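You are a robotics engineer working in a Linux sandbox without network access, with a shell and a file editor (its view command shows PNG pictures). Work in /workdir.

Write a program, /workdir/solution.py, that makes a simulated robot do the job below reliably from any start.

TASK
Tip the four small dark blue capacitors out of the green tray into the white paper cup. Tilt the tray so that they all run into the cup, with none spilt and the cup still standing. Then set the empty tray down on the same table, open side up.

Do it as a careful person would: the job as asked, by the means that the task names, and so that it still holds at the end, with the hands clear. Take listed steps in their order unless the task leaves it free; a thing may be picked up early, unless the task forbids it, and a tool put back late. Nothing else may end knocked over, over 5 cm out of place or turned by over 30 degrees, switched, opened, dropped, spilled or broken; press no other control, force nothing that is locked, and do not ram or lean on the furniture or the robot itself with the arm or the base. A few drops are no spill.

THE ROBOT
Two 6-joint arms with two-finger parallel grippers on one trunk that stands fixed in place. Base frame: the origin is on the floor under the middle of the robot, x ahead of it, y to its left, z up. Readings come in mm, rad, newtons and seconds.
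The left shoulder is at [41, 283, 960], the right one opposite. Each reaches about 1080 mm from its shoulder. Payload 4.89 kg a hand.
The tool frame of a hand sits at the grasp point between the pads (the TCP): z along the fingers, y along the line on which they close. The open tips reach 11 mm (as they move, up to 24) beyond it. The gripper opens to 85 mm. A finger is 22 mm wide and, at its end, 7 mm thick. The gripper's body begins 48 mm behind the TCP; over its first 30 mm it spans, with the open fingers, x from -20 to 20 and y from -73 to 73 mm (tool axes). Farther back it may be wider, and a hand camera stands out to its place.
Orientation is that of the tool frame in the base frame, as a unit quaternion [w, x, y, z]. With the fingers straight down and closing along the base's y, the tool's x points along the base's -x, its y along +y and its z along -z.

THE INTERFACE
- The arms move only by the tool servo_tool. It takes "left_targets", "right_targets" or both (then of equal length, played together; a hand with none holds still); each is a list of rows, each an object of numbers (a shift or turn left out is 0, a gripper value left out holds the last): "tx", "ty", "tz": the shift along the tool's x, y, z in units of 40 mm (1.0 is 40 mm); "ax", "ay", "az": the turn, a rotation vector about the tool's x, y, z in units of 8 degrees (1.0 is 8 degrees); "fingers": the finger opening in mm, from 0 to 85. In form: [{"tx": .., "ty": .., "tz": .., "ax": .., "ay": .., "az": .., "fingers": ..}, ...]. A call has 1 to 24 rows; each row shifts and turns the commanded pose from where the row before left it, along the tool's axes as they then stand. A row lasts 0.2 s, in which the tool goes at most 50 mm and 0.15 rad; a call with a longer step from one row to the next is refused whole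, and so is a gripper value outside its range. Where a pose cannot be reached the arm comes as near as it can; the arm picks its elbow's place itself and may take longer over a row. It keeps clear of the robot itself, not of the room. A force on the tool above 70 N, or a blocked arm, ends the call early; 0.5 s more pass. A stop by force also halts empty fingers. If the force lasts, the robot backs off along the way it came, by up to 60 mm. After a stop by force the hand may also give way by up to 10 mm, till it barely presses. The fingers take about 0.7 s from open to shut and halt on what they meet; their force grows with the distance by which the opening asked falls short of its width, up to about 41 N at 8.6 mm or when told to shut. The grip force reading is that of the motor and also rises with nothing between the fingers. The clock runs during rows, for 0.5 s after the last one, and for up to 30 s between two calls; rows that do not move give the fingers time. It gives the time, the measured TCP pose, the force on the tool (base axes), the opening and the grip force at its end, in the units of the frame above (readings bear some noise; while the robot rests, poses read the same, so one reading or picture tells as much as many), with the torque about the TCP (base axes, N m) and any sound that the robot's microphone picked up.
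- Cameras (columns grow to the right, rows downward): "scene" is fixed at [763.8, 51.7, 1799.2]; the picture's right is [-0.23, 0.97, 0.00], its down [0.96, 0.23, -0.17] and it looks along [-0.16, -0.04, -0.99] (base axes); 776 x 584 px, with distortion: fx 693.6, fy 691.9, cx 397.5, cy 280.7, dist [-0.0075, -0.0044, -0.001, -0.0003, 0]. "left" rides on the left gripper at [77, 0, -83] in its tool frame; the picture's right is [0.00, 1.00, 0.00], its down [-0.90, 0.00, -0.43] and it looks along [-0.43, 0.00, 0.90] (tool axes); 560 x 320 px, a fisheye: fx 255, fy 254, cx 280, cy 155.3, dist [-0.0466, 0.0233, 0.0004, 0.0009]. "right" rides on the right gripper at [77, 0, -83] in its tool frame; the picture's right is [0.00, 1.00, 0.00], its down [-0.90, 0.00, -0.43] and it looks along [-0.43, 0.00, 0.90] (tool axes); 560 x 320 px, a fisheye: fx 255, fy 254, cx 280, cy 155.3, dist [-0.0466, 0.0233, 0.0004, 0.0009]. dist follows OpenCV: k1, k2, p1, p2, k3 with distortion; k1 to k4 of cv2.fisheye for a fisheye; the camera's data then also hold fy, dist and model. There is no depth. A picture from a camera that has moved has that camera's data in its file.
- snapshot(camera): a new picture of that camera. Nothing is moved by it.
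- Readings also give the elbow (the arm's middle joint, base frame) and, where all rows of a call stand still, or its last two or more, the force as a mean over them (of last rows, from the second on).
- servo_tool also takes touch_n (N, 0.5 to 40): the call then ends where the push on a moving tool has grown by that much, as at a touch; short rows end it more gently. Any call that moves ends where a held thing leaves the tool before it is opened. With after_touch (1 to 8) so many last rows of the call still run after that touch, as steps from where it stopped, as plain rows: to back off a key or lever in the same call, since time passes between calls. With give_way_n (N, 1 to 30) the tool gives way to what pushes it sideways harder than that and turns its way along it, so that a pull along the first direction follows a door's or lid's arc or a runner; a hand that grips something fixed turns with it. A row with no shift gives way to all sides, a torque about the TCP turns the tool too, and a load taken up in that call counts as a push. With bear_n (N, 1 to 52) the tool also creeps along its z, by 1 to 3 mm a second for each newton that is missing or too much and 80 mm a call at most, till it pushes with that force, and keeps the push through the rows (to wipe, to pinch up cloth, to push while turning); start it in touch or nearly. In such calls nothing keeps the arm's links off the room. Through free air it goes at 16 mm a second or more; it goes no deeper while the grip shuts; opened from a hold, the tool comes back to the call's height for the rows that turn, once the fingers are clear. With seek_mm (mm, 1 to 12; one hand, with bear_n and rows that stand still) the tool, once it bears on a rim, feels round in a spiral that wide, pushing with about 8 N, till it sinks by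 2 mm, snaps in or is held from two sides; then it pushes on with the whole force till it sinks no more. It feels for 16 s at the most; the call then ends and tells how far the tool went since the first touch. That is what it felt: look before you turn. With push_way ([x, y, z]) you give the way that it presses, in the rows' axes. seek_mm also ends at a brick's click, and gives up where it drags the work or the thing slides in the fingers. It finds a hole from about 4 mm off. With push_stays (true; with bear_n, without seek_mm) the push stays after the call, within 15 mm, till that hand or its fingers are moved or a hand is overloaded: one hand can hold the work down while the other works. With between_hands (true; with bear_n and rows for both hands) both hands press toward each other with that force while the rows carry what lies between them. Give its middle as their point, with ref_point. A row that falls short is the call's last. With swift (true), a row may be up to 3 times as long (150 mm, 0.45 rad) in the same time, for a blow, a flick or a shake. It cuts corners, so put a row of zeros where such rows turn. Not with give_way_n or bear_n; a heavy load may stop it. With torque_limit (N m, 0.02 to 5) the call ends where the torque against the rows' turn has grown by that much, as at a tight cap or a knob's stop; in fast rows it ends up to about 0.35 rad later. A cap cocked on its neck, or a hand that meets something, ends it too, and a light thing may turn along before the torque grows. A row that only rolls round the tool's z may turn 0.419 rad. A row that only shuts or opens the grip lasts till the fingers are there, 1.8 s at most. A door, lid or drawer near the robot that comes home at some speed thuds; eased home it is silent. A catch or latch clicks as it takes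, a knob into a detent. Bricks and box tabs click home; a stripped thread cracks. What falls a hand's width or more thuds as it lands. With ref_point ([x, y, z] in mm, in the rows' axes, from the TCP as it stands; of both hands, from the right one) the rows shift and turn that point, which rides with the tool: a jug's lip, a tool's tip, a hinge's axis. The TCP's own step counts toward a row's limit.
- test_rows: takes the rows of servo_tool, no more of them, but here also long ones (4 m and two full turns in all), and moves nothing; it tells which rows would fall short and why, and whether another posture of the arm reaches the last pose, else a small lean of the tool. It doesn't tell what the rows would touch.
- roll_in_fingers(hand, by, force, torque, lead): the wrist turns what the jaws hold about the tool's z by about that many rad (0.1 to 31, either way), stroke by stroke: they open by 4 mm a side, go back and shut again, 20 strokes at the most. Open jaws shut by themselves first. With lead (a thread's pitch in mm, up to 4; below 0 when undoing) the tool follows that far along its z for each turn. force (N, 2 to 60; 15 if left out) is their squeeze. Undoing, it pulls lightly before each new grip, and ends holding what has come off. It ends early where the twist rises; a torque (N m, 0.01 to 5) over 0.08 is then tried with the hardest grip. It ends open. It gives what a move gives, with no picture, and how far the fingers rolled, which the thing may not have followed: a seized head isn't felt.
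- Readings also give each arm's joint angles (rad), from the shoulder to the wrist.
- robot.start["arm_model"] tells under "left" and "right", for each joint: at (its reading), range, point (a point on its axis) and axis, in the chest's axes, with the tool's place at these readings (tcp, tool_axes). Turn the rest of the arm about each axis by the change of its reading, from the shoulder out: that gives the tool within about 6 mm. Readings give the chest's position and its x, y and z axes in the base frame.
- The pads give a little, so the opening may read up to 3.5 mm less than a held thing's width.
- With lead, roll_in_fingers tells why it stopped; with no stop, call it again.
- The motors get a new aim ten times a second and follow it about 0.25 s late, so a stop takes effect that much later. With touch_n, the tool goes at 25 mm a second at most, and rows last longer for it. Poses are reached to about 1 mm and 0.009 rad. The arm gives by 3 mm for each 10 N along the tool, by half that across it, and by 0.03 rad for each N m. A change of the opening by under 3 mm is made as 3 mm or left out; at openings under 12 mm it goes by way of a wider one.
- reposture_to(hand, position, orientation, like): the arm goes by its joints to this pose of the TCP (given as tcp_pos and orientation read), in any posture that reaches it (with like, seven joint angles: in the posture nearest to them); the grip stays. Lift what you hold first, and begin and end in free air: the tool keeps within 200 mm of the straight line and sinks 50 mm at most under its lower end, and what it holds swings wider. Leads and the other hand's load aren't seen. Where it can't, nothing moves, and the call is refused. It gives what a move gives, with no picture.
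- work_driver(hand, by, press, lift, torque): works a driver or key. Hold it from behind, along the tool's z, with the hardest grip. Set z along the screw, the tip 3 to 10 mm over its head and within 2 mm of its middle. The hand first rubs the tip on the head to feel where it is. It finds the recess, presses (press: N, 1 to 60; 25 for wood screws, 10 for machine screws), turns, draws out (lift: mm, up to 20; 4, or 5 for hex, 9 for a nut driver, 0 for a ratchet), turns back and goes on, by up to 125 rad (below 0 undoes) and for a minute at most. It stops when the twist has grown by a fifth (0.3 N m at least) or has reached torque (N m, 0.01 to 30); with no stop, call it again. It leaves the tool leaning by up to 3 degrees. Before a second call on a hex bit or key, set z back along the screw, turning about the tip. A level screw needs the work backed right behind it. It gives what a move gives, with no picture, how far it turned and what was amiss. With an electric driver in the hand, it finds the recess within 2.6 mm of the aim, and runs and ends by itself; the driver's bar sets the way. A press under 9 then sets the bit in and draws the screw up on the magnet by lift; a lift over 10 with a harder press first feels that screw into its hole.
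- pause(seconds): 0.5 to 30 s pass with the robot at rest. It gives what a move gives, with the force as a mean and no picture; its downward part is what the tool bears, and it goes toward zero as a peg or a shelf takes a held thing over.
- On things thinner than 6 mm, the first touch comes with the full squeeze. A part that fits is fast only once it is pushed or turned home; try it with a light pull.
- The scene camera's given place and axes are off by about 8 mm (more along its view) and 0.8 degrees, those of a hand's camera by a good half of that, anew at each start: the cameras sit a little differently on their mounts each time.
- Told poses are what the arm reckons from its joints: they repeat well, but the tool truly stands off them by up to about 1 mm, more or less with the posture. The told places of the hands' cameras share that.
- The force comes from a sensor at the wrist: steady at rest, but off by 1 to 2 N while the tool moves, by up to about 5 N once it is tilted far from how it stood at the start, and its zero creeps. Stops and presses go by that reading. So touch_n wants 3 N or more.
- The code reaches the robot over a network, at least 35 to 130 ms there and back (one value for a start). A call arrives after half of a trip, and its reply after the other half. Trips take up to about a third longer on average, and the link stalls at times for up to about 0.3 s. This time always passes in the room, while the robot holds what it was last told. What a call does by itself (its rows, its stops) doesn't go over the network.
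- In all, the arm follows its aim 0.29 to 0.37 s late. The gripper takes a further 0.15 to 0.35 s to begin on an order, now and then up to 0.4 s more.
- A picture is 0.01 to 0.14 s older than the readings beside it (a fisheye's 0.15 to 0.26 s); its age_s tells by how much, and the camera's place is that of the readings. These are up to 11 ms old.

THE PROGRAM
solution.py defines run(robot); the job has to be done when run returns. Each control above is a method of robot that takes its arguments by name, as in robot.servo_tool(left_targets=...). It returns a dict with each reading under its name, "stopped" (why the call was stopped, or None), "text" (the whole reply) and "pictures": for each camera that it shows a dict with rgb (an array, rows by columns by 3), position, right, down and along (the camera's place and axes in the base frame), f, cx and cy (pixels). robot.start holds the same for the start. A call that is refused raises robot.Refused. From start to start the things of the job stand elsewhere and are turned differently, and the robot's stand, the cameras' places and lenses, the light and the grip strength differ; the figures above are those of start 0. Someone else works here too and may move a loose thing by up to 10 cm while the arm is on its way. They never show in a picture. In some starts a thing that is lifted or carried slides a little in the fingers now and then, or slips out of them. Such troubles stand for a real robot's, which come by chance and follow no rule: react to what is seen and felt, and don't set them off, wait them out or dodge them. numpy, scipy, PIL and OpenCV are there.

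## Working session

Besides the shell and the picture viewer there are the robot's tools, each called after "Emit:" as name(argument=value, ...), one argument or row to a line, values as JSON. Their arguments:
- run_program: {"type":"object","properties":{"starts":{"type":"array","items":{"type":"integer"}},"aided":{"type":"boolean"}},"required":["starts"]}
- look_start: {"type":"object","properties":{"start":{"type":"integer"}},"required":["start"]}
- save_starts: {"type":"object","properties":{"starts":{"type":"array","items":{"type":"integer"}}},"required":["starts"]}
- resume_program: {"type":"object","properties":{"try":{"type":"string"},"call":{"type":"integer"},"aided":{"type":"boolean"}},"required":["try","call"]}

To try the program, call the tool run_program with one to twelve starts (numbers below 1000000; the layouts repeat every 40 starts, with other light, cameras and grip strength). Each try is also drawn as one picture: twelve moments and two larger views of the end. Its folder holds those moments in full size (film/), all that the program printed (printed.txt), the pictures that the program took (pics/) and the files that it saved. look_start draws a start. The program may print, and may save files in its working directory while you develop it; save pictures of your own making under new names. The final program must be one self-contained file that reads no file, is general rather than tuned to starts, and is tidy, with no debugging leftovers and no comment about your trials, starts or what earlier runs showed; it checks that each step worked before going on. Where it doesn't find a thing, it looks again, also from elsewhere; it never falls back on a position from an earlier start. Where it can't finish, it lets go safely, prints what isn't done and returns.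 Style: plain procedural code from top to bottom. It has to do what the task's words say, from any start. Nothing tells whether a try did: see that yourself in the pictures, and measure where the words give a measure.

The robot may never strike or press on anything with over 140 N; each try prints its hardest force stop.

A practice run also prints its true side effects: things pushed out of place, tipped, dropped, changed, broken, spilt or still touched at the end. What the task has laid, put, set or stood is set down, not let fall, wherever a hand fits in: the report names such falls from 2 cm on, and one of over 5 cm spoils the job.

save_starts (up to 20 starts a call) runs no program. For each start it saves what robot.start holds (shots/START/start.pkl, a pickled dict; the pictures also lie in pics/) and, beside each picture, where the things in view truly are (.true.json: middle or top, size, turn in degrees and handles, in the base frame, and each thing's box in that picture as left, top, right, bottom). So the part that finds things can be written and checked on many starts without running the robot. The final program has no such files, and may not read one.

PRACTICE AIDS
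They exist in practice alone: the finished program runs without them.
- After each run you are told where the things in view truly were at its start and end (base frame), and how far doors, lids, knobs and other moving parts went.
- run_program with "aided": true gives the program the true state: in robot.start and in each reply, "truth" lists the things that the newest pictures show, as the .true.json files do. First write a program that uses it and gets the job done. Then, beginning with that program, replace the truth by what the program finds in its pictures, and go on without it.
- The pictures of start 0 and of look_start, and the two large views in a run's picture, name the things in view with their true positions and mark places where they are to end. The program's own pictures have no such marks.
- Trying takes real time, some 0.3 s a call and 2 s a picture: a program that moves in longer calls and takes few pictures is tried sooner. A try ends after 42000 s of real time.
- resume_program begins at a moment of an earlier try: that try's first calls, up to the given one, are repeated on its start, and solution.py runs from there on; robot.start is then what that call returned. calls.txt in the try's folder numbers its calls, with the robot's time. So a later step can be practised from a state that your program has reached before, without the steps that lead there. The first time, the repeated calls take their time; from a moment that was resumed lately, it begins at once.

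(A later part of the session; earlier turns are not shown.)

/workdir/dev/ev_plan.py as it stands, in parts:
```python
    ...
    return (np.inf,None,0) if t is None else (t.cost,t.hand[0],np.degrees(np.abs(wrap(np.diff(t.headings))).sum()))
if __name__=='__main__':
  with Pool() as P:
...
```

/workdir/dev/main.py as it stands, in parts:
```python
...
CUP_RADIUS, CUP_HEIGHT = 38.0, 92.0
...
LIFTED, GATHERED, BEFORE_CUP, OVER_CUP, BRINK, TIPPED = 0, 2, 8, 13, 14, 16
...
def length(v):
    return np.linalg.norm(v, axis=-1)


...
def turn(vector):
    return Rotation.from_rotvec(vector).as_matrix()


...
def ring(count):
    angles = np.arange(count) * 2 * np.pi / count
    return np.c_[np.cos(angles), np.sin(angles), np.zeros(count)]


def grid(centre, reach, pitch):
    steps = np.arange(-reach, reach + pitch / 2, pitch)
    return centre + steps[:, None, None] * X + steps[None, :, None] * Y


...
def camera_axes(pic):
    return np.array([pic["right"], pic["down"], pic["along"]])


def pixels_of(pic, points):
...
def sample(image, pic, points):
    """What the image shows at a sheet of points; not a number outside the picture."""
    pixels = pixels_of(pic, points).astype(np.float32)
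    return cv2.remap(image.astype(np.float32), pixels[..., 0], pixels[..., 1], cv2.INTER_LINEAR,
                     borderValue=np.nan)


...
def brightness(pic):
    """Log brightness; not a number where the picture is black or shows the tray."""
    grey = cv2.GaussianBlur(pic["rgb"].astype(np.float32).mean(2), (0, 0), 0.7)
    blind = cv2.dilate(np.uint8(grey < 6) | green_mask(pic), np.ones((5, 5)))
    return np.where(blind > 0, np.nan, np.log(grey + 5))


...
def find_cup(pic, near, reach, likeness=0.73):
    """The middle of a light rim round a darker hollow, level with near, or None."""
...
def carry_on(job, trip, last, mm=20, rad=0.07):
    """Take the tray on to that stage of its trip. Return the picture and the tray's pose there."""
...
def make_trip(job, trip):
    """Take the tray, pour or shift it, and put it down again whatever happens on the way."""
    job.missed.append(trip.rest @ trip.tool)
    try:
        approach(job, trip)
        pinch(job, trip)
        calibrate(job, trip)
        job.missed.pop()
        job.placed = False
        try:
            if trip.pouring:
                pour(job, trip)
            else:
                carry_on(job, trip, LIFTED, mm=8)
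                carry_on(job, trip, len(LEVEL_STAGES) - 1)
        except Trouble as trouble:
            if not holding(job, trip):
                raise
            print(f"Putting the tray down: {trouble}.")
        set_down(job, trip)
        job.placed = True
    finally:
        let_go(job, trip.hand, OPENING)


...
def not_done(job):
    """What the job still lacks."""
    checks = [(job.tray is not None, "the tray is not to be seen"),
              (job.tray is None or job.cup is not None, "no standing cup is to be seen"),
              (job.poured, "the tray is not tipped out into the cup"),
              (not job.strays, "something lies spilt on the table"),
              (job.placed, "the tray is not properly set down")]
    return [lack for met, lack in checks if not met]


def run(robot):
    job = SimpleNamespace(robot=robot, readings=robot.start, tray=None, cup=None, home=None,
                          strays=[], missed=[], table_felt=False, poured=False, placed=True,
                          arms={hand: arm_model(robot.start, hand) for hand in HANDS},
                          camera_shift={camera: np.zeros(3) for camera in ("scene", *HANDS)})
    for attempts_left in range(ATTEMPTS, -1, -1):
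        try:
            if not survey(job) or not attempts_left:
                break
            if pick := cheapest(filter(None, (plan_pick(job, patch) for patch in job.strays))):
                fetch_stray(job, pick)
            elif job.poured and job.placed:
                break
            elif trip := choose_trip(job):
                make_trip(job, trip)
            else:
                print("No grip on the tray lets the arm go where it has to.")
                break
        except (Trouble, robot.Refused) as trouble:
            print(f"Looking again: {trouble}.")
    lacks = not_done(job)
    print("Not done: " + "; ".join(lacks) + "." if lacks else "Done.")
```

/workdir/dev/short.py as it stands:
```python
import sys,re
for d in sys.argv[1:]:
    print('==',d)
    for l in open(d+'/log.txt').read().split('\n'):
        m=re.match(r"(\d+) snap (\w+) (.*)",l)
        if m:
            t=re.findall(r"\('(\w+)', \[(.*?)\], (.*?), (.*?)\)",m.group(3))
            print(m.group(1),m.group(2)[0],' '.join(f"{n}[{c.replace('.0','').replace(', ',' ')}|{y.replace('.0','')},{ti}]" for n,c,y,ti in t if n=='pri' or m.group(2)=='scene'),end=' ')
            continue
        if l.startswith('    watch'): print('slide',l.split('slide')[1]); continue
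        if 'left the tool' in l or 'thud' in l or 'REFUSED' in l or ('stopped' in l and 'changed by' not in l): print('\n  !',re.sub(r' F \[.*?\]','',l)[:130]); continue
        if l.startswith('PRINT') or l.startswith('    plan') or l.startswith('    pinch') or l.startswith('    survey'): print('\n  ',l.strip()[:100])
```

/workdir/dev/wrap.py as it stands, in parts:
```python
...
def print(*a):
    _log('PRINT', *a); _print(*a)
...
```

```bash
cd /workdir; python3 dev/short.py runs/011_start83; python3 dev/short.py runs/011_start84
```

```text
== runs/011_start83
3 s pri[710 20 755|-90,0] pap[729 -201 786|177,0] 
   survey load 429 strays []

   plan_trip ('left', True, np.float64(0.5), array([ 0. , 63.5, 30. ]), array([ -90.,  -90.,  -90.,  -9
6 l pri[710 20 755|-90,0] 8 l pri[710 20 755|-90,0] 13 l pri[710 20 755|-90,0] 15 l pri[709 25 774|-90,0] slide  [-0.5  0.2 -0.5] [-0.2  0.2 -0.3]
16 s pri[709 25 774|-90,0] pap[729 -201 786|177,0] 18 l pri[710 25 823|-85,30] slide  [-0.  -0.2 -0.4] [-0.5  0.2 -0.2]
20 l pri[806 -77 909|-78,30] slide  [ 0.2  0.  -0.3] [-0.5  0.  -0.3]
22 l pri[764 -169 944|-66,84] slide  [-0.1 -0.4  0.8] [-0.4 -0.4  0.1]
24 l pri[738 -133 944|-65,84] slide  [ 0.  -0.5  0.7] [-0.5 -0.3 -0.1]
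26 l pri[713 -147 944|-50,100] slide  [ 0.  -0.4  1. ] [-0.5 -0.2 -0.1]

  ! 27 servo left 24 t 46.7 [660.2, -225.7, 962.2] w 3.1 21.1 thud, thud, thud, thud 
29 l pri[675 -170 931|-29,126] slide  [ 1.5 -0.7  0.1] [-0.8 -0.3 -0.2]
32 l pri[707 25 776|-90,1] slide  [-0.1  0.2 -0.8] [-0.2  0.4 -0.2]
35 l pri[710 24 756|-90,0] slide  [ 0.1  0.  -0.6] [-0.4  0.3 -0.3]
39 s pri[710 24 755|-90,0] pap[729 -201 786|177,0] 
   survey load 0 strays [[629.0, -227.0], [670.0, -218.0], [703.0, -73.0]]

   plan_pick ('right', np.float64(1.1), '[ 628.5 -226.6  769. ] [-154.3  -63.9  -34.2]')

   plan_pick ('left', np.float64(1.4), '[ 659.5 -221.3  766.5] [-156.3  -20.6  -72.9]')

   plan_pick ('left', np.float64(2.6), '[703.5 -72.8 769. ] [  96.7 -126.    21.4]')
42 r pri[710 24 755|-90,0] 54 s pri[710 24 755|-90,0] pap[729 -201 786|177,0] 
   survey load 206 strays [[671.0, -218.0], [703.0, -73.0]]

   plan_pick ('left', np.float64(1.3), '[ 659.9 -220.8  766.5] [-156.3  -20.6  -72.9]')

   plan_pick ('left', np.float64(2.6), '[703.5 -72.9 769. ] [  96.7 -126.    21.4]')
57 l pri[710 24 755|-90,0] 69 s pri[710 24 755|-90,0] pap[729 -201 786|177,0] 
   survey load 332 strays [[703.0, -73.0]]

   plan_pick ('left', np.float64(2.6), '[703.4 -72.9 769. ] [  96.7 -126.    21.4]')
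72 l pri[710 24 755|-90,0] 84 s pri[710 25 755|-90,0] pap[729 -201 786|177,0] 
   survey load 550 strays []

   plan_trip ('right', True, np.float64(0.5), array([ 0. , 78.5, 30. ]), array([  0.,   0.,  -7.,  -7.,
87 r pri[710 25 755|-90,0] 89 r pri[710 25 755|-90,0] 94 r pri[710 24 755|-90,0] 96 r pri[713 25 773|-90,0] slide  [ 0.  -0.1 -0.1] [-0.1  0.2 -0.1]
97 s pri[713 25 773|-90,0] pap[729 -201 786|177,0] 99 r pri[712 25 822|-101,31] slide  [-0.2  0.1  0.2] [-0.1  0.3 -0.1]
101 r pri[705 -63 908|-124,30] slide  [-0.5  0.2 -0.2] [-0.1  0.6  0. ]
103 r pri[746 -158 943|164,84] slide  [-1.2  0.5  0. ] [0.1 0.3 0.2]

  ! 104 servo right 9 t 221.9 [777.4, -231.8, 995.9] w 3.1 21.4 thud 
105 r pri[737 -187 942|147,100] slide  [-1.   0.4 -0.4] [-0.   0.3  0. ]

  ! 106 servo right 24 t 227.6 [752.2, -291.1, 969.5] w 3.1 21.7 thud, thud 
108 r pri[719 -227 933|127,126] slide  [-1.6  0.2 -0.2] [0.2 0.9 0.1]
111 r pri[710 25 774|-90,1] slide  [-0.2 -0.2 -0.3] [-0.2  0.2 -0.1]
114 r pri[713 25 755|-90,0] slide  [ 0.2 -0.2  0. ] [-0.   0.1 -0. ]
118 s pri[713 25 755|-90,0] pap[728 -201 786|179,0] 
   survey load 0 strays []

   PRINT Done.
== runs/011_start84
3 s pri[860 120 755|-90,0] pap[879 -101 786|177,0] 
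   survey load 437 strays []

   plan_trip ('right', True, np.float64(2.4), array([-25. ,  78.5,  30. ]), array([ -0.,   7.,  15.,  1
6 r pri[860 120 755|-90,0] 8 r pri[860 120 755|-90,0] 13 r pri[860 123 755|-90,0] 15 r pri[863 123 774|-90,0] slide  [ 0.6  0.4 -1.2] [-0.4  0.1 -0.2]
16 s pri[863 123 774|-90,0] pap[879 -101 786|177,0] 18 r pri[863 126 821|-79,30] slide  [ 0.4  0.5 -1.1] [-0.3  0.2 -0.1]
20 r pri[820 33 907|-109,30] slide  [ 0.4  0.2 -1.3] [-0.3  0.2 -0.2]
22 r pri[896 -57 940|171,84] slide  [ 0.7 -0.1 -1.9] [-0.6 -0.  -0.2]

   PRINT Putting the tray down: the cup is not seen beside the tray.
25 r pri[865 123 767|-91,4] slide  [-2.3  0.2  2.6] [-0.6  4.6 -0.2]
28 r pri[864 124 756|-90,0] slide  [-2.5 -0.   2.4] [-0.6  4.6 -0.4]
32 s pri[864 124 755|-90,0] pap[879 -101 786|177,0] 
   survey load 508 strays []

   plan_trip ('left', True, np.float64(2.0), array([ 0. , 63.5, 30. ]), array([ -90.,  -90.,  -90.,  -8
35 l pri[864 124 755|-90,0] 37 l pri[864 124 755|-90,0] 42 l pri[865 124 755|-90,0] 44 l pri[865 123 755|-90,0] slide  [-0.1  0.3 20.5] [-0.7  0.4 -0.2]

   PRINT Putting the tray down: the tray has slid too far in the fingers.
47 l pri[865 122 755|-90,0] slide  [-0.6  0.4 20.9] [-0.8  0.5 -0.5]
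51 s pri[865 122 755|-90,0] pap[879 -101 786|177,0] 
   survey load 555 strays []

   plan_trip ('left', True, np.float64(2.4), array([ 0. , 63.5, 30. ]), array([ -90.,  -90.,  -90.,  -8
54 l pri[865 122 755|-90,0] 56 l pri[865 122 755|-90,0] 61 l pri[865 123 755|-90,0] 63 l pri[865 121 758|-90,1] slide  [-0.1  0.4 14.1] [-0.6  0.1 -0.9]

   PRINT Putting the tray down: the tray has slid too far in the fingers.
66 l pri[866 121 755|-89,0] slide  [-0.2  0.5 14. ] [-0.5  0.4 -0.8]
70 s pri[866 121 755|-89,0] pap[879 -101 786|177,0] 
   survey load 534 strays []

   plan_trip ('left', True, np.float64(2.3), array([ 0. , 63.5, 30. ]), array([ -90.,  -90.,  -90.,  -8
73 l pri[866 121 755|-89,0] 75 l pri[866 121 755|-89,0] 80 l pri[866 121 755|-90,0] 82 l pri[866 121 774|-89,0] slide  [-0.   0.1  0.1] [-0.1  0.1 -0.3]
83 s pri[866 121 774|-89,0] pap[879 -101 786|177,0] 85 l pri[866 122 823|-85,30] slide  [ 0.4 -0.2  0.1] [-0.3  0.  -0.4]
87 l pri[902 41 909|-55,30] slide  [ 0.5 -0.1  0.3] [-0.3  0.  -0.3]
89 l pri[912 -62 943|-67,83] slide  [ 1.1 -0.3  3. ] [-0.9 -1.5 -0.4]
91 l pri[888 -30 939|-68,82] slide  [-2.7 -0.3  4.7] [-0.8 -3.6 -0.4]
93 l pri[868 -40 942|-56,100] slide  [-3.6 -0.2  5.7] [-0.3 -3.3 -0.2]

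  ! 94 servo left 24 t 151.8 [803.0, -111.9, 958.9] w 2.8 39.3 thud, thud, thud, thud 
96 l pri[828 -57 931|-37,126] slide  [-2.4 -0.2  4.2] [-0.8 -3.5 -0.4]
99 l pri[865 119 774|-90,1] slide  [-4.1  0.2  3.7] [-0.4 -3.1 -0.4]
102 l pri[867 121 755|-90,0] slide  [-4.2  0.2  3.6] [-0.4 -3.  -0.4]
106 s pri[866 121 755|-90,0] pap[879 -101 786|177,0] 
   survey load 0 strays [[755.0, -92.0]]

   plan_pick ('left', np.float64(0.7), '[754.8 -92.2 768.5] [-171.2  -22.5  -37.9]')
109 l pri[866 121 755|-90,0] 121 s pri[866 121 755|-90,0] pap[879 -101 786|177,0] 
   survey load 214 strays []

   plan_trip ('left', True, np.float64(2.3), array([ 0. , 63.5, 30. ]), array([ -90.,  -90.,  -90.,  -8
124 l pri[866 121 755|-90,0] 126 l pri[866 121 755|-90,0] 131 l pri[866 121 755|-90,0] 133 l pri[867 120 774|-90,1] slide  [-0.2 -0.1 -0.5] [-0.2  0.2 -0.2]
134 s pri[867 120 774|-90,1] pap[879 -101 786|177,0] 136 l pri[867 121 822|-86,30] slide  [ 0.4 -0.6 -0.1] [-0.4  0.  -0.2]
138 l pri[885 43 910|-48,30] slide  [ 0.8 -0.3 -1. ] [-0.8  0.1 -0.4]
140 l pri[908 -57 940|-68,82] slide  [ 0.1 -0.5  2.5] [-1.  -2.9 -0.3]
142 l pri[887 -81 942|-56,100] slide  [-0.7 -0.4  3. ] [-0.7 -2.7 -0.2]

  ! 143 servo left 24 t 251.9 [824.2, -154.2, 958.7] w 2.8 38.4 thud 
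145 l pri[845 -98 931|-37,126] slide  [-0.3 -0.4  2.3] [-1.  -2.3 -0.5]

  ! 147 servo left 21 t 262.7 [924.7, 118.5, 826.6] w 0.0 35.1  stopped in row 18 (left hand): the held thing left the tool; the comma

   PRINT Looking again: the tray has left the fingers.
153 s pri[885 115 755|-90,0] pap[878 -101 786|178,0] 
   survey load 0 strays []

   plan_trip ('left', False, np.float64(0.2), array([  0. , -63.5,  30. ]), array([-90., -90., -90., -9
156 l pri[885 115 755|-90,0] 158 l pri[885 115 755|-90,0] 163 l pri[886 115 755|-90,0] 165 l pri[885 116 784|-90,0] slide  [-0.2 -0.2  0.2] [-0.1  0.   0. ]
167 l pri[858 123 784|-90,0] slide  [-0.  -0.1  0.1] [ 0.  -0.1  0. ]
170 l pri[858 123 755|-90,0] slide  [ 0.4 -0.3  7.2] [0.3 0.1 0.4]
174 s pri[858 123 755|-90,0] pap[878 -101 786|178,0] 
   survey load 0 strays []

   PRINT Done.
```

View /workdir/runs/011_start83/film.png

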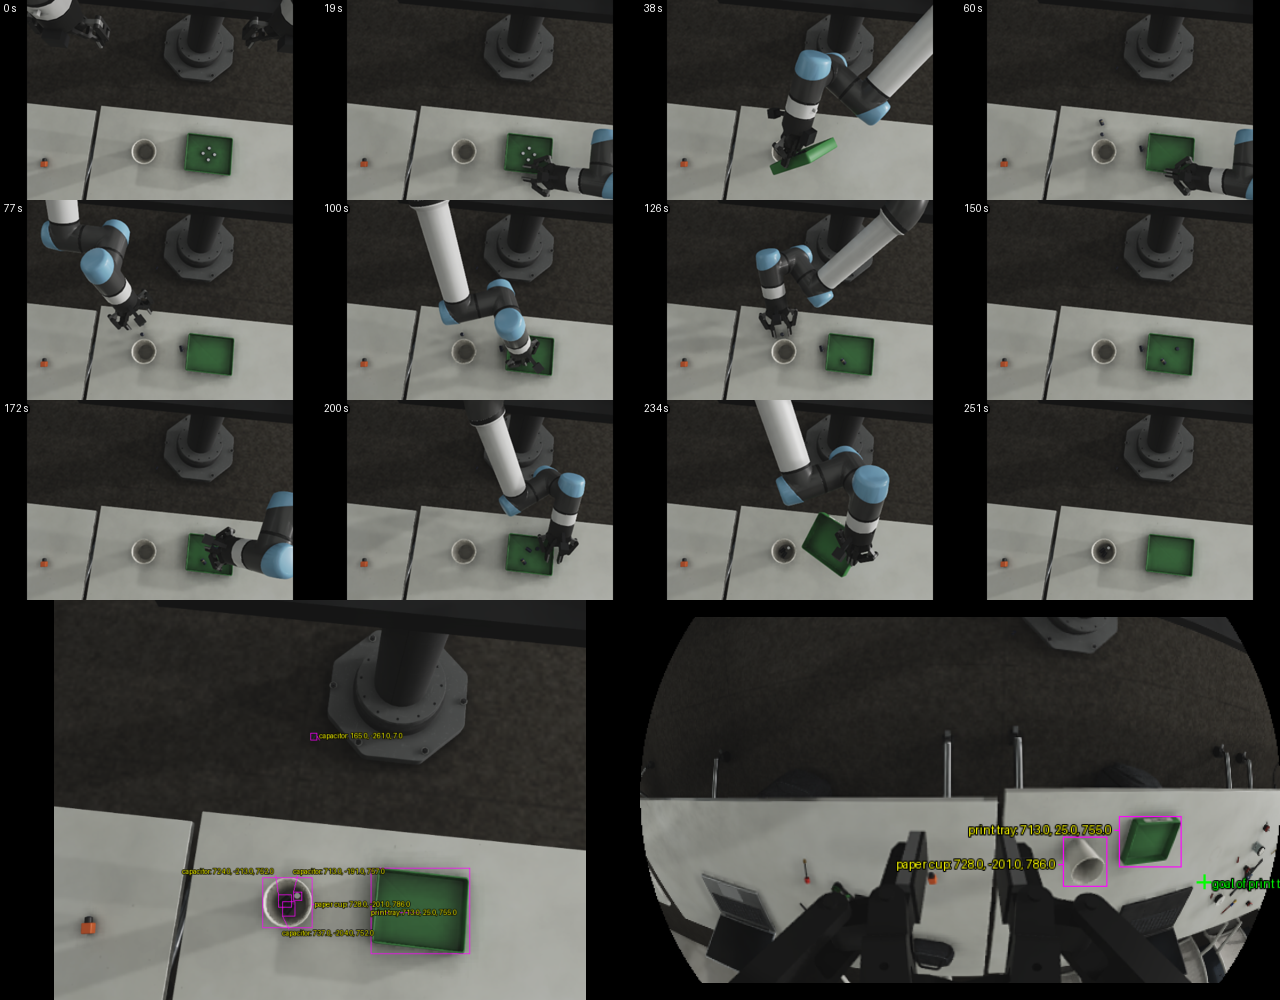

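```bash
cd /workdir; cat dev/ev4.py; cat dev/mont.py; grep -n "find_cup\|calibrate" runs/011_start84/log.txt | head -20; ls runs/011_start84/pics | head -30
```

```text
import main,re,pickle,glob,sys
from main import *
src=open('main.py').read(); a=src.index('def find_cup'); b=src.index('def contents')
exec(src[a:b].replace("    if score.max() < 0.65 or clear.sum() < 30:\n        return None","    if clear.sum()<10: return (score.max(),0,clear.sum(),99)").replace("return middle + [*fit.x[:2], 0] if np.mean(np.abs(fit.fun) < 2) > 0.7 else None","return score.max(),np.mean(np.abs(fit.fun) < 2),clear.sum(),length((middle+[*fit.x[:2],0]-near)[:2])"))
np.set_printoptions(suppress=True,linewidth=220,precision=2)
E={}
for d in sorted(glob.glob('/workdir/runs/00[5-9]*')):
    for f in sorted(glob.glob(d+'/p*.pkl')):
        r=pickle.load(open(f,'rb')); h=list(r['pictures'])[0]; pic=r['pictures'][h]
        t=[t for t in r['truth'] if t['name']=='print tray']; c=[t for t in r['truth'] if t['name']=='paper cup']
        if not t or not c: continue
        k='scene' if h=='scene' else 'over' if 74<t[0]['tilt']<86 else 'brink' if 94<t[0]['tilt']<106 else None
        if k: E.setdefault(k,[]).append(find_cup(pic,np.array(c[0]['centre'])+46*Z,60))
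for k,e in E.items(): e=np.array(e); print(k,len(e),'min',e.min(0),'p10',np.percentile(e,10,axis=0),'med',np.median(e,0),'max',e.max(0))
import sys,pickle
from PIL import Image,ImageDraw
out=sys.argv[1]; cols=int(sys.argv[2]); sc=float(sys.argv[3]); fs=sys.argv[4:]
ims=[]
for f in fs:
    if f.endswith('.pkl'):
        r=pickle.load(open(f,'rb')); im=Image.fromarray(list(r['pictures'].values())[0]['rgb'])
    else: im=Image.open(f).convert('RGB')
    im=im.resize((int(im.width*sc),int(im.height*sc)),Image.BICUBIC); ImageDraw.Draw(im).text((3,3),f[-28:],fill=(255,255,0)); ims.append(im)
w=max(i.width for i in ims);h=max(i.height for i in ims)
W=Image.new('RGB',(w*cols,h*((len(ims)+cols-1)//cols)))
for i,im in enumerate(ims): W.paste(im,(w*(i%cols),h*(i//cols)))
W.save(out)
5:    find_cup [ 883.3 -104.8  844. ]
19:    calibrate table 739.6 scene [11.3 -4.3 13. ] shift [ 2.8  0.  -8.1] pinch [-22.1  78.5  30. ]
24:    find_cup [875.2 -95.2 831.6]
31:    find_cup [871.  -97.2 831.6]
36:    find_cup None
51:    find_cup [875.2 -95.1 831.6]
65:    calibrate table 739.6 scene [ 6.6 -2.4 12.8] shift [ 0.4  0.  -2.1] pinch [ 1.5 63.5 30. ]
79:    find_cup [877.8 -99.3 831.6]
93:    calibrate table 739.6 scene [ 7.5 -2.8 12.8] shift [ 0.6  0.  -4.4] pinch [ 1.1 63.5 30. ]
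107:    find_cup [877.3 -98.4 831.6]
121:    calibrate table 739.6 scene [ 8.6 -2.4 12.5] shift [ 0.5  0.  -3.6] pinch [-0.7 63.5 30. ]
126:    find_cup [877.3 -97.4 831.6]
133:    find_cup [877.6 -95.6 831.6]
138:    find_cup [878.1 -97.4 831.6]
164:    find_cup [877.5 -97.3 831.6]
183:    find_cup [877.3 -97.4 831.6]
197:    calibrate table 739.6 scene [ 8.  -2.7 11.8] shift [-0.   0.  -3.8] pinch [ 0.1 63.5 30. ]
202:    find_cup [877.4 -98.2 831.6]
209:    find_cup [877.5 -95.3 831.6]
214:    find_cup [877.8 -97.7 831.6]
000_left.json
000_left.png
000_right.json
000_right.png
000_scene.json
000_scene.png
003_scene.json
003_scene.png
007_right.json
007_right.png
009_right.json
009_right.png
015_right.json
015_right.png
017_right.json
017_right.png
018_scene.json
018_scene.png
020_right.json
020_right.png
023_right.json
023_right.png
026_right.json
026_right.png
030_right.json
030_right.png
034_right.json
034_right.png
039_scene.json
039_scene.png
```

```bash
cd /workdir; python3 dev/mont.py dev/m.png 2 1.3 runs/011_start84/p013_right.pkl runs/011_start84/p020_right.pkl runs/011_start84/p022_right.pkl runs/011_start84/p089_left.pkl
```

```text
(no output)
```

View /workdir/dev/m.png

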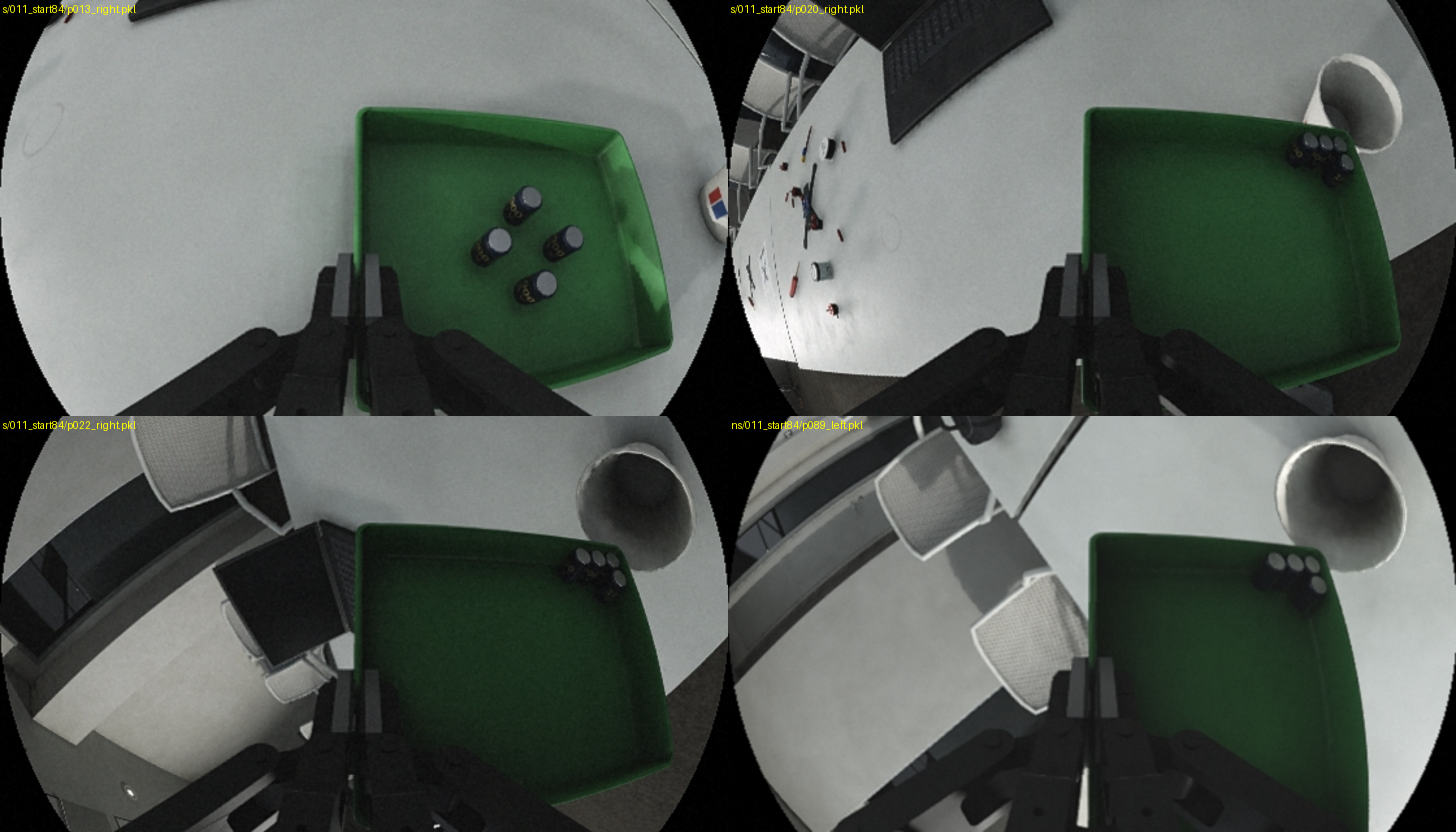

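```bash
cd /workdir/dev; cat > ev4.py <<'EOF'
import main,re,pickle,glob,sys
from main import *
from multiprocessing import Pool
src=open('main.py').read(); a=src.index('def find_cup'); b=src.index('def contents')
s=src[a:b]
s=s.replace("        return None\n","        return np.r_[score.max(),0,clear.sum(),99,99,0]\n")
s=re.sub(r"    return middle \+ .*","    return np.r_[score.max(),roundness,clear.sum(),(middle+[*fit.x[:2],0]-near)[:2],fit.x[2]]",s)
exec(s)
np.set_printoptions(suppress=True,linewidth=220,precision=2)
def jobs():
    for d in sorted(glob.glob('/workdir/runs/0*')):
        if d.split('/')[-1][:3]<'005': continue
        yield from sorted(glob.glob(d+'/p*.pkl'))
def one(f):
    r=pickle.load(open(f,'rb')); h=list(r['pictures'])[0]; pic=r['pictures'][h]
    if 'truth' not in r: return
    t=[t for t in r['truth'] if t['name']=='print tray']; c=[t for t in r['truth'] if t['name']=='paper cup']
    if not t or not c: return
    k='scene' if h=='scene' else 'before' if 25<t[0]['tilt']<35 and t[0]['centre'][2]>890 else 'over' if 74<t[0]['tilt']<88 else 'brink' if 94<t[0]['tilt']<106 else None
    if k: return k,f,find_cup(pic,np.array(c[0]['centre'])+46*Z,130)
if __name__=='__main__':
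    E={}
    for o in Pool(8).map(one,list(jobs())):
        if o: E.setdefault(o[0],[]).append(o[1:])
    for k,l in E.items():
        e=np.array([x[1] for x in l]); print(k,len(e),'min',e.min(0),'\n  p10',np.percentile(e,10,axis=0),'med',np.median(e,0),'max',e.max(0))
        for f,x in sorted(l,key=lambda x:x[1][:2].sum())[:4]: print('     ',f[14:],x)
EOF
nproc; time python3 ev4.py
```

```text
2
scene 229 min [  0.82   0.7   72.   -18.55 -20.33  34.43] 
  p10 [  0.88   0.82  72.   -11.84 -12.73  35.13] med [ 0.89  0.92 72.    2.61  1.6  35.85] max [ 0.89  1.   72.   16.31 23.69 37.96]
      006_start13/p016_scene.pkl [ 0.82  0.75 72.   12.38 23.05 34.96]
      007_start7/p037_scene.pkl [ 0.89  0.7  72.    0.45  7.72 36.5 ]
      006_start13/p003_scene.pkl [ 0.85  0.77 72.   12.3  23.18 34.8 ]
      009_start81/p038_scene.pkl [  0.89   0.75  72.   -11.23   2.56  36.99]
over 79 min [  0.78   0.75  42.   -13.12  -4.1   35.48] 
  p10 [ 0.82  0.93 54.   -4.82 -2.24 36.13] med [ 0.86  0.97 61.   -0.38  1.34 37.36] max [ 0.89  1.   72.    8.24  8.67 39.  ]
      011_start84/p091_left.pkl [ 0.82  0.75 47.    4.01  3.45 38.17]
      009_start82/p108_left.pkl [ 0.81  0.85 60.   -3.67  5.49 38.62]
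      011_start83/p024_left.pkl [  0.81   0.86  42.   -11.6    1.72  36.94]
      008_start44/p022_right.pkl [ 0.78  0.9  58.   -3.65 -3.35 39.  ]
brink 54 min [  0.7    0.65  47.   -13.37  -4.64  35.25] 
  p10 [ 0.76  0.74 57.3  -4.46 -2.58 36.26] med [ 0.83  0.8  61.    0.34  1.58 37.88] max [ 0.88  0.97 64.   11.    9.79 39.01]
      008_start44/p026_right.pkl [ 0.7   0.7  56.   -4.18 -2.59 38.64]
      008_start43/p026_left.pkl [ 0.75  0.7  62.    4.86  3.63 37.2 ]
      011_start84/p142_left.pkl [ 0.83  0.65 62.    2.37  4.3  36.64]
      009_start58/p024_left.pkl [ 0.75  0.73 63.    5.34  4.48 36.84]
before 64 min [   0.22    0.32   38.   -136.3    -7.1    31.52] 
  p10 [   0.26    0.39   40.   -132.64   -2.55   34.19] med [ 0.55  0.71 49.   -1.66 12.62 35.74] max [  0.88   1.    72.    43.39 123.72  38.09]
      009_start82/p106_left.pkl [   0.27    0.32   72.   -123.13  117.06   35.2 ]
      009_start57/p032_right.pkl [  0.23   0.39  45.    19.81 113.73  35.6 ]
      008_start44/p032_right.pkl [ 0.25  0.39 43.   24.51 96.75 35.87]
      009_start82/p062_left.pkl [  0.25   0.38  38.     5.33 106.35  34.15]
real	0m14.337s
user	0m26.755s
sys	0m1.339s
```

```bash
cd /workdir/dev; cat > t.py <<'EOF'
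from ev4 import *
import os
for d in sorted(glob.glob('/workdir/runs/01*'))+sorted(glob.glob('/workdir/runs/009*')):
    L=open(d+'/log.txt').read().split('\n')
    shift={}; last=None
    for l in L:
        m=re.match(r'(\d+) snap (\w+)',l)
        if m: last=(int(m.group(1)),m.group(2))
        m=re.search(r'calibrate table (\S+) scene \[(.*?)\] shift \[(.*?)\] pinch \[(.*?)\]',l)
        if m: shift[last[1]]=np.array(m.group(3).split(),float); table=float(m.group(1)); pin=m.group(4)
        if 'find_cup' in l and last[1]!='scene':
            f=d+'/p%03d_%s.pkl'%last; r=pickle.load(open(f,'rb')); pic=dict(r['pictures'][last[1]])
            c=[t for t in r['truth'] if t['name']=='paper cup']; t=[t for t in r['truth'] if t['name']=='print tray']
            if not c: continue
            near=np.array(c[0]['centre'])+46*Z
            a=find_cup(pic,near,130)
            pic['position']=pic['position']+shift[last[1]]@camera_axes(pic); near[2]=table+92
            b=find_cup(pic,near,130)
            print(f[14:-4].ljust(26),int(t[0]['tilt']),shift[last[1]],pin.split()[0],'raw',a[[0,1,3,4,5]].round(2),'cal',b[[0,1,3,4,5]].round(2))
EOF
python3 t.py
```

```text
010_start2/p020_right      30 [ 1.6  0.  -7.3] -22.1 raw [ 0.86  0.72 -4.78 13.6  34.75] cal [ 0.87  0.78 -5.4   5.51 35.59]
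010_start2/p022_right      83 [ 1.6  0.  -7.3] -22.1 raw [ 0.84  0.98  0.98  7.82 38.17] cal [ 0.82  0.97 -3.94  3.05 38.46]
010_start54/p040_left      28 [3.2 0.  0.8] 0.9 raw [ 0.87  0.76  0.66  2.61 36.13] cal [ 0.87  0.81 -1.28  2.79 35.8 ]
010_start54/p042_left      84 [3.2 0.  0.8] 0.9 raw [ 0.8   0.97 -1.54  1.68 37.73] cal [ 0.82  0.95 -2.99  2.76 37.27]
010_start82/p020_right     30 [-2.1  0.  -1.4] -24.2 raw [ 0.86  0.73 -1.07  5.19 35.41] cal [ 0.86  0.71 -0.03  5.2  35.73]
010_start82/p022_right     84 [-2.1  0.  -1.4] -24.2 raw [ 0.88  0.96 -0.82 -0.2  37.14] cal [ 0.87  0.96 -0.31 -0.63 37.64]
011_start83/p020_left      30 [-0.5  0.  13.3] -5.3 raw [  0.81   0.69 -10.76  -0.85  37.63] cal [ 0.87  0.72  0.45  4.68 35.63]
011_start83/p022_left      84 [-0.5  0.  13.3] -5.3 raw [  0.78   0.94 -13.12   0.56  38.44] cal [ 0.81  0.94 -1.95  1.23 37.33]
011_start83/p101_right     30 [-0.5  0.  -4.5] 1.5 raw [ 0.87  0.73 -2.2   7.6  35.5 ] cal [ 0.86  0.68 -3.7   3.81 35.92]
011_start83/p103_right     84 [-0.5  0.  -4.5] 1.5 raw [ 0.86  0.97 -0.8   3.32 37.94] cal [ 0.81  0.97 -3.23  1.05 38.39]
011_start84/p020_right     30 [ 2.8  0.  -8.1] -22.1 raw [ 0.87  0.73 -6.91 13.72 35.09] cal [ 0.85  0.73 -8.28  3.53 35.57]
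011_start84/p022_right     84 [ 2.8  0.  -8.1] -22.1 raw [ 0.79  0.93  0.19  8.44 38.66] cal [ 0.78  0.93 -6.28  2.93 38.73]
011_start84/p087_left      30 [ 0.5  0.  -3.6] -0.7 raw [ 0.87  0.8   1.17  8.09 34.97] cal [ 0.85  0.81 -1.68  5.21 35.56]
011_start84/p089_left      83 [ 0.5  0.  -3.6] -0.7 raw [ 0.86  0.97  1.98  3.69 37.05] cal [ 0.83  0.95 -1.02  3.81 37.35]
011_start84/p138_left      30 [-0.   0.  -3.8] 0.1 raw [ 0.88  0.8   0.19  8.2  34.93] cal [ 0.86  0.73 -1.38  5.78 35.58]
011_start84/p140_left      82 [-0.   0.  -3.8] 0.1 raw [ 0.87  0.95  1.37  3.47 36.53] cal [ 0.87  0.95 -1.27  3.36 36.9 ]
011_start87/p020_left      31 [0.2 0.  0.1] 1.2 raw [ 0.87  0.88  1.29  3.63 35.94] cal [ 0.87  0.92  0.98  3.1  35.95]
011_start87/p022_left      83 [0.2 0.  0.1] 1.2 raw [ 0.88  0.94 -1.51 -1.04 36.76] cal [ 0.88  0.98 -1.5  -0.89 36.77]
011_start87/p101_right     31 [2.5 0.  4.9] -25.7 raw [ 0.85  0.68  0.33  2.62 36.05] cal [ 0.86  0.64 -0.45  4.72 35.06]
011_start87/p103_right     84 [2.5 0.  4.9] -25.7 raw [ 0.83  0.92 -1.87 -3.33 38.18] cal [ 0.86  0.93 -0.77 -0.45 37.71]Traceback (most recent call last):
  File "/workdir/dev/t.py", line 17, in <module>
    pic['position']=pic['position']+shift[last[1]]@camera_axes(pic); near[2]=table+92
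                                    ~~~~~^^^^^^^^^
KeyError: 'left'
```

```bash
cd /workdir/dev; cat > t.py <<'EOF'
from ev4 import *
r=pickle.load(open('/workdir/runs/011_start84/p022_right.pkl','rb')); pic=dict(r['pictures']['right'])
pic['position']=pic['position']+np.array([2.8,0,-8.1])@camera_axes(pic)
for dx in (0,.4,.8,1.2):
  for dy in (0,.5,1):
    near=np.array([871+dx,-97.2+dy,831.6]); print(near,find_cup(pic,near,130))
light=brightness(pic); fl=sample(light,pic,grid(np.array([875,-99,831.6]),70,0.25))
im=np.nan_to_num((fl-3)/2.6*255).clip(0,255).astype(np.uint8)
cv2.circle(im,(280,280),38*4,255,1)
cv2.imwrite('m.png',im)
EOF
python3 t.py
```

```text
[871.  -97.2 831.6] [  0.78   0.61  55.     2.13 -18.76  31.92]
[871.  -96.7 831.6] [ 0.78  0.95 60.    1.51 -1.56 38.58]
[871.  -96.2 831.6] [ 0.78  0.93 59.    1.69 -1.94 38.7 ]
[871.4 -97.2 831.6] [ 0.78  0.92 60.    1.6  -0.61 38.96]
[871.4 -96.7 831.6] [ 0.78  0.93 60.    1.3  -1.36 38.7 ]
[871.4 -96.2 831.6] [ 0.79  0.93 60.    1.44 -1.74 38.81]
[871.8 -97.2 831.6] [ 0.78  0.92 60.    0.88 -1.   38.66]
[871.8 -96.7 831.6] [  0.78   0.61  53.     1.08 -19.71  31.77]
[871.8 -96.2 831.6] [ 0.79  0.92 60.    1.13 -1.82 38.9 ]
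[872.2 -97.2 831.6] [  0.77   0.55  52.     1.06 -19.62  31.94]
[872.2 -96.7 831.6] [ 0.79  0.82 60.    0.87 -2.23 38.07]
[872.2 -96.2 831.6] [ 0.79  0.84 60.    0.75 -2.67 38.05]
```

View /workdir/dev/m.png

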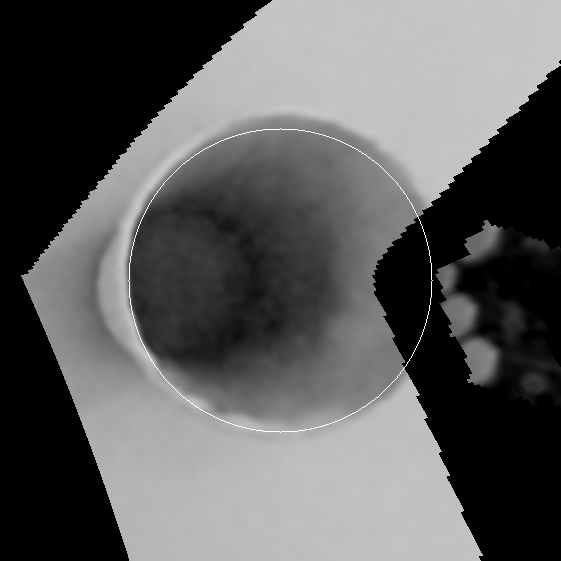

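```bash
cd /workdir/dev; python3 - <<'EOF'
s=open('main.py').read()
a=s.index('def find_cup'); b=s.index('def contents')
new='''def fit_rim(pic, light, middle):
    """The middle of the circle of steepest brightening about a place, and how round that is."""
    ways, radii = ring(72), np.arange(CUP_RADIUS - 9, CUP_RADIUS + 7, 0.5)
    rise = np.diff(sample(light, pic, middle + ways[:, None] * radii[:, None]), axis=1)
    clear = np.isfinite(rise).all(1)
    if clear.sum() < 30:
        return middle, 0
    edge = ways[clear, :2] * (radii[rise[clear].argmax(1), None] + 0.25)
    fit = least_squares(lambda c: np.r_[length(edge - c[:2]) - c[2], c[2] - CUP_RADIUS + 2],
                        [0, 0, CUP_RADIUS - 2], loss="cauchy")
    return middle + [*fit.x[:2], 0], np.mean(np.abs(fit.fun) < 2)


def find_cup(pic, near, reach):
    """The middle of a light rim round a darker hollow, level with near, or None."""
    light, pitch, border = brightness(pic), 1.5, 40
    spots = grid(near, reach + border * pitch, pitch)
    flat = sample(light, pic, spots)

    def around(offset):
        return np.roll(flat, -np.round(offset[:2] / pitch).astype(int), (0, 1))

    edged, hollow, seen = np.zeros((3,) + flat.shape, np.float32)
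    for way in ring(24):
        rim = np.maximum(around(way * CUP_RADIUS), around(way * (CUP_RADIUS + 4)))
        step = rim - around(way * (CUP_RADIUS - 6))
        depth = around(way * (CUP_RADIUS + 9)) - around(way * 15)
        edged += np.nan_to_num(np.clip(step / 0.2, -1, 1))
        hollow += np.nan_to_num(np.clip(depth / 0.3, -1, 1))
        seen += np.isfinite(step)
    inner = np.s_[border:-border, border:-border]
    score = np.where(seen >= 14, np.minimum(edged, 1.5 * hollow) / (seen + 3), 0)[inner]
    spots, found = spots[inner], []
    for _ in range(8):
        best = np.unravel_index(score.argmax(), score.shape)
        middle, roundness = fit_rim(pic, light, spots[best])
        found.append(((score[best] + roundness) / 2, middle))
        score[length(spots - spots[best]) < 5] = 0
    likeness, middle = max(found, key=lambda pair: pair[0])
    return middle if likeness > 0.73 else None


'''
open('main.py','w').write(s[:a]+new+s[b:])
EOF
cat > ev4.py <<'EOF'
import main,re,pickle,glob,sys
from main import *
from multiprocessing import Pool
src=open('main.py').read(); a=src.index('def find_cup'); b=src.index('def contents')
s=src[a:b]
s=re.sub(r"    return middle if .*","    far=[l for l,m in found if length(m-middle)>6]\n    return np.r_[likeness,max(far,default=0),middle[:2]]",s)
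exec(s)
np.set_printoptions(suppress=True,linewidth=220,precision=2)
def jobs():
    for d in sorted(glob.glob('/workdir/runs/0*')):
        if d.split('/')[-1][:3]<'005': continue
        yield from sorted(glob.glob(d+'/p*.pkl'))
def one(f):
    r=pickle.load(open(f,'rb')); h=list(r['pictures'])[0]; pic=dict(r['pictures'][h])
    if 'truth' not in r: return
    t=[t for t in r['truth'] if t['name']=='print tray']; c=[t for t in r['truth'] if t['name']=='paper cup']
    if not t or not c: return
    k='scene' if h=='scene' else 'before' if 25<t[0]['tilt']<35 and t[0]['centre'][2]>890 and f.split('/')[-2][:3]>='010' else 'over' if 74<t[0]['tilt']<88 else 'brink' if 94<t[0]['tilt']<106 else None
    if not k: return
    rng=np.random.default_rng(abs(hash(f[-20:]))%1000)
    true=np.array(c[0]['centre'])+46*Z
    o=find_cup(pic,true+[*rng.uniform(-20,20,2),0],130); o[2:]-=true[:2]
    # without the cup
    m=np.zeros(pic['rgb'].shape[:2],np.uint8)
    P=pixels_of(pic,np.r_[true+ring(24)*58,true-92*Z+ring(24)*50]); cv2.fillConvexPoly(m,cv2.convexHull(np.int32(P)),1)
    pic['rgb']=pic['rgb'].copy(); pic['rgb'][m>0]=0
    fp=find_cup(pic,true,420 if h=='scene' and rng.random()<0.3 else 130)[0]
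    return k,f,np.r_[o,fp]
if __name__=='__main__':
    E={}
    for o in Pool(2).map(one,list(jobs())):
        if o: E.setdefault(o[0],[]).append(o[1:])
    for k,l in E.items():
        e=np.array([x[1] for x in l]); print(k,len(e),'min',e.min(0),'\n  p10',np.percentile(e,10,axis=0),'med',np.median(e,0),'max',e.max(0),'min margin',(e[:,0]-e[:,1]).min())
        for f,x in sorted(l,key=lambda x:x[1][0])[:2]+sorted(l,key=lambda x:x[1][0]-x[1][1])[:2]: print('     ',f[14:],x)
EOF
time python3 ev4.py; python3 t.py
```

```text
scene 229 min [  0.81   0.43 -18.52 -20.51   0.31] 
  p10 [  0.86   0.49 -11.88 -12.44   0.34] med [0.91 0.55 2.78 1.56 0.43] max [ 0.94  0.68 16.41 23.53  0.7 ] min margin 0.17121699166624504
      007_start7/p037_scene.pkl [0.81 0.55 0.47 7.41 0.43]
      010_start54/p057_scene.pkl [ 0.81  0.51  6.06 -7.03  0.51]
      009_start51/p074_scene.pkl [ 0.86  0.68 -2.17 17.22  0.55]
      005_start2/p039_scene.pkl [ 0.89  0.68 16.41  0.68  0.36]
over 79 min [  0.8    0.5  -13.11  -4.14   0.23] 
  p10 [ 0.91  0.57 -4.93 -2.31  0.25] med [ 0.93  0.62 -0.39  1.37  0.28] max [0.94 0.72 8.21 8.55 0.35] min margin 0.14895543268606903
      011_start84/p091_left.pkl [0.8  0.65 3.94 3.64 0.27]
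      011_start83/p024_left.pkl [  0.86   0.64 -11.41   1.96   0.33]
      011_start84/p091_left.pkl [0.8  0.65 3.94 3.64 0.27]
      011_start87/p024_left.pkl [ 0.86  0.67 -0.91  1.77  0.31]
brink 54 min [  0.81   0.   -13.05  -4.72   0.23] 
  p10 [ 0.82  0.55 -4.1  -3.36  0.25] med [0.85 0.6  0.06 1.59 0.27] max [ 0.92  0.7  11.56  9.7   0.53] min margin 0.17577380765967665
      011_start87/p026_left.pkl [ 0.81  0.56 -1.21  1.95  0.32]
      008_start43/p026_left.pkl [0.82 0.59 7.68 2.49 0.27]
      007_start6/p024_left.pkl [ 0.85  0.68 -3.29 -0.9   0.26]
      008_start50/p024_left.pkl [ 0.84  0.65 -1.54 -4.72  0.26]
before 10 min [  0.77   0.5  -11.49  -0.87   0.27] 
  p10 [ 0.79  0.52 -7.31  1.76  0.27] med [ 0.81  0.57 -0.39  6.69  0.38] max [ 0.85  0.63  1.37 13.23  0.55] min margin 0.18310396075248714
      011_start87/p101_right.pkl [0.77 0.5  0.63 2.05 0.27]
      011_start83/p020_left.pkl [  0.79   0.54 -11.49  -0.87   0.48]
      011_start84/p138_left.pkl [0.81 0.63 0.61 8.57 0.53]
      010_start54/p040_left.pkl [0.81 0.61 1.04 2.48 0.41]
[871.  -97.2 831.6] [  0.91   0.66 872.9  -97.96]
[871.  -96.7 831.6] [  0.91   0.64 872.93 -97.92]
[871.  -96.2 831.6] [  0.91   0.63 872.99 -97.79]
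[871.4 -97.2 831.6] [  0.91   0.68 872.93 -97.98]
[871.4 -96.7 831.6] [  0.91   0.66 873.02 -97.84]
[871.4 -96.2 831.6] [  0.9    0.64 873.   -97.85]
[871.8 -97.2 831.6] [  0.9    0.64 873.05 -97.85]
[871.8 -96.7 831.6] [  0.91   0.66 873.08 -97.83]
[871.8 -96.2 831.6] [  0.92   0.65 872.86 -97.83]
[872.2 -97.2 831.6] [  0.9    0.69 873.04 -97.85]
[872.2 -96.7 831.6] [  0.9    0.67 872.87 -97.86]
[872.2 -96.2 831.6] [  0.9    0.68 873.13 -97.82]
real	0m40.415s
user	1m15.604s
sys	0m3.127s
```

```bash
cd /workdir/dev; python3 - <<'EOF'
s=open('main.py').read()
s=s.replace("""    return middle if likeness > 0.73 else None
""","""    return middle if likeness > (0.66 if length(middle - near) < 15 else 0.73) else None
""")
s=s.replace("""        job.missed.pop()
        job.poured = False
""","""        job.missed.pop()
        job.poured, job.spilt = False, True
""")
s=s.replace("""              (not job.strays, "something lies spilt on the table"),
""","""              (not job.strays, "something lies spilt on the table"),
              (not job.spilt, "capacitors were spilt, and only those in sight were picked up"),
""")
s=s.replace("""strays=[], missed=[], table_felt=False, poured=False, placed=True,
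""","""strays=[], missed=[], table_felt=False, poured=False, spilt=False, placed=True,
""")
open('main.py','w').write(s)
EOF
cat > hack_aim.py <<'EOF'

# ==== dev hack: aim off by a set amount ====
import os as _os, re as _re
_aim = aim_lip
_k = int(np.random.default_rng().integers(4))
_m = _re.search(r'start(\d+)', _os.getcwd())
if _m: _k = int(_m.group(1)) % 4
def aim_lip(job, trip, stage, **pace):
    _aim(job, trip, stage, **pace)
    if stage == OVER_CUP:
        off = [np.cross(Z, trip.way), -np.cross(Z, trip.way), trip.way, -trip.way][_k] * 14
        sw = turn(Z * trip.headings[BRINK])
        trip.goal = trip.goal + sw @ off
        print('aim off', ['left', 'right', 'ahead', 'back'][_k], trip.hand, trip.way.round(1))
        carry_on(job, trip, stage, **pace)
EOF
cd ..; cat dev/main.py dev/wrap.py dev/hack_aim.py > solution.py; python3 -c "
import pickle;r=pickle.load(open('runs/011_start84/p022_right.pkl','rb'));print(r['truth'][:3])"
```

```text
[{'name': 'print tray', 'centre': [896.0, -57.0, 940.0], 'size': [160.0, 130.0, 30.0], 'yaw': 171.0, 'tilt': 84, 'foot_top_z': [836.0, 1043.0]}, {'name': 'paper cup', 'centre': [879.0, -101.0, 786.0], 'size': [78.0, 74.0, 92.0], 'yaw': 177.0, 'tilt': 0, 'foot_top_z': [740.0, 832.0]}, {'name': 'capacitor', 'centre': [883.0, -64.0, 851.0], 'size': [13.0, 13.0, 22.0], 'yaw': 161.0, 'tilt': 84, 'foot_top_z': [841.0, 861.0]}]
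```

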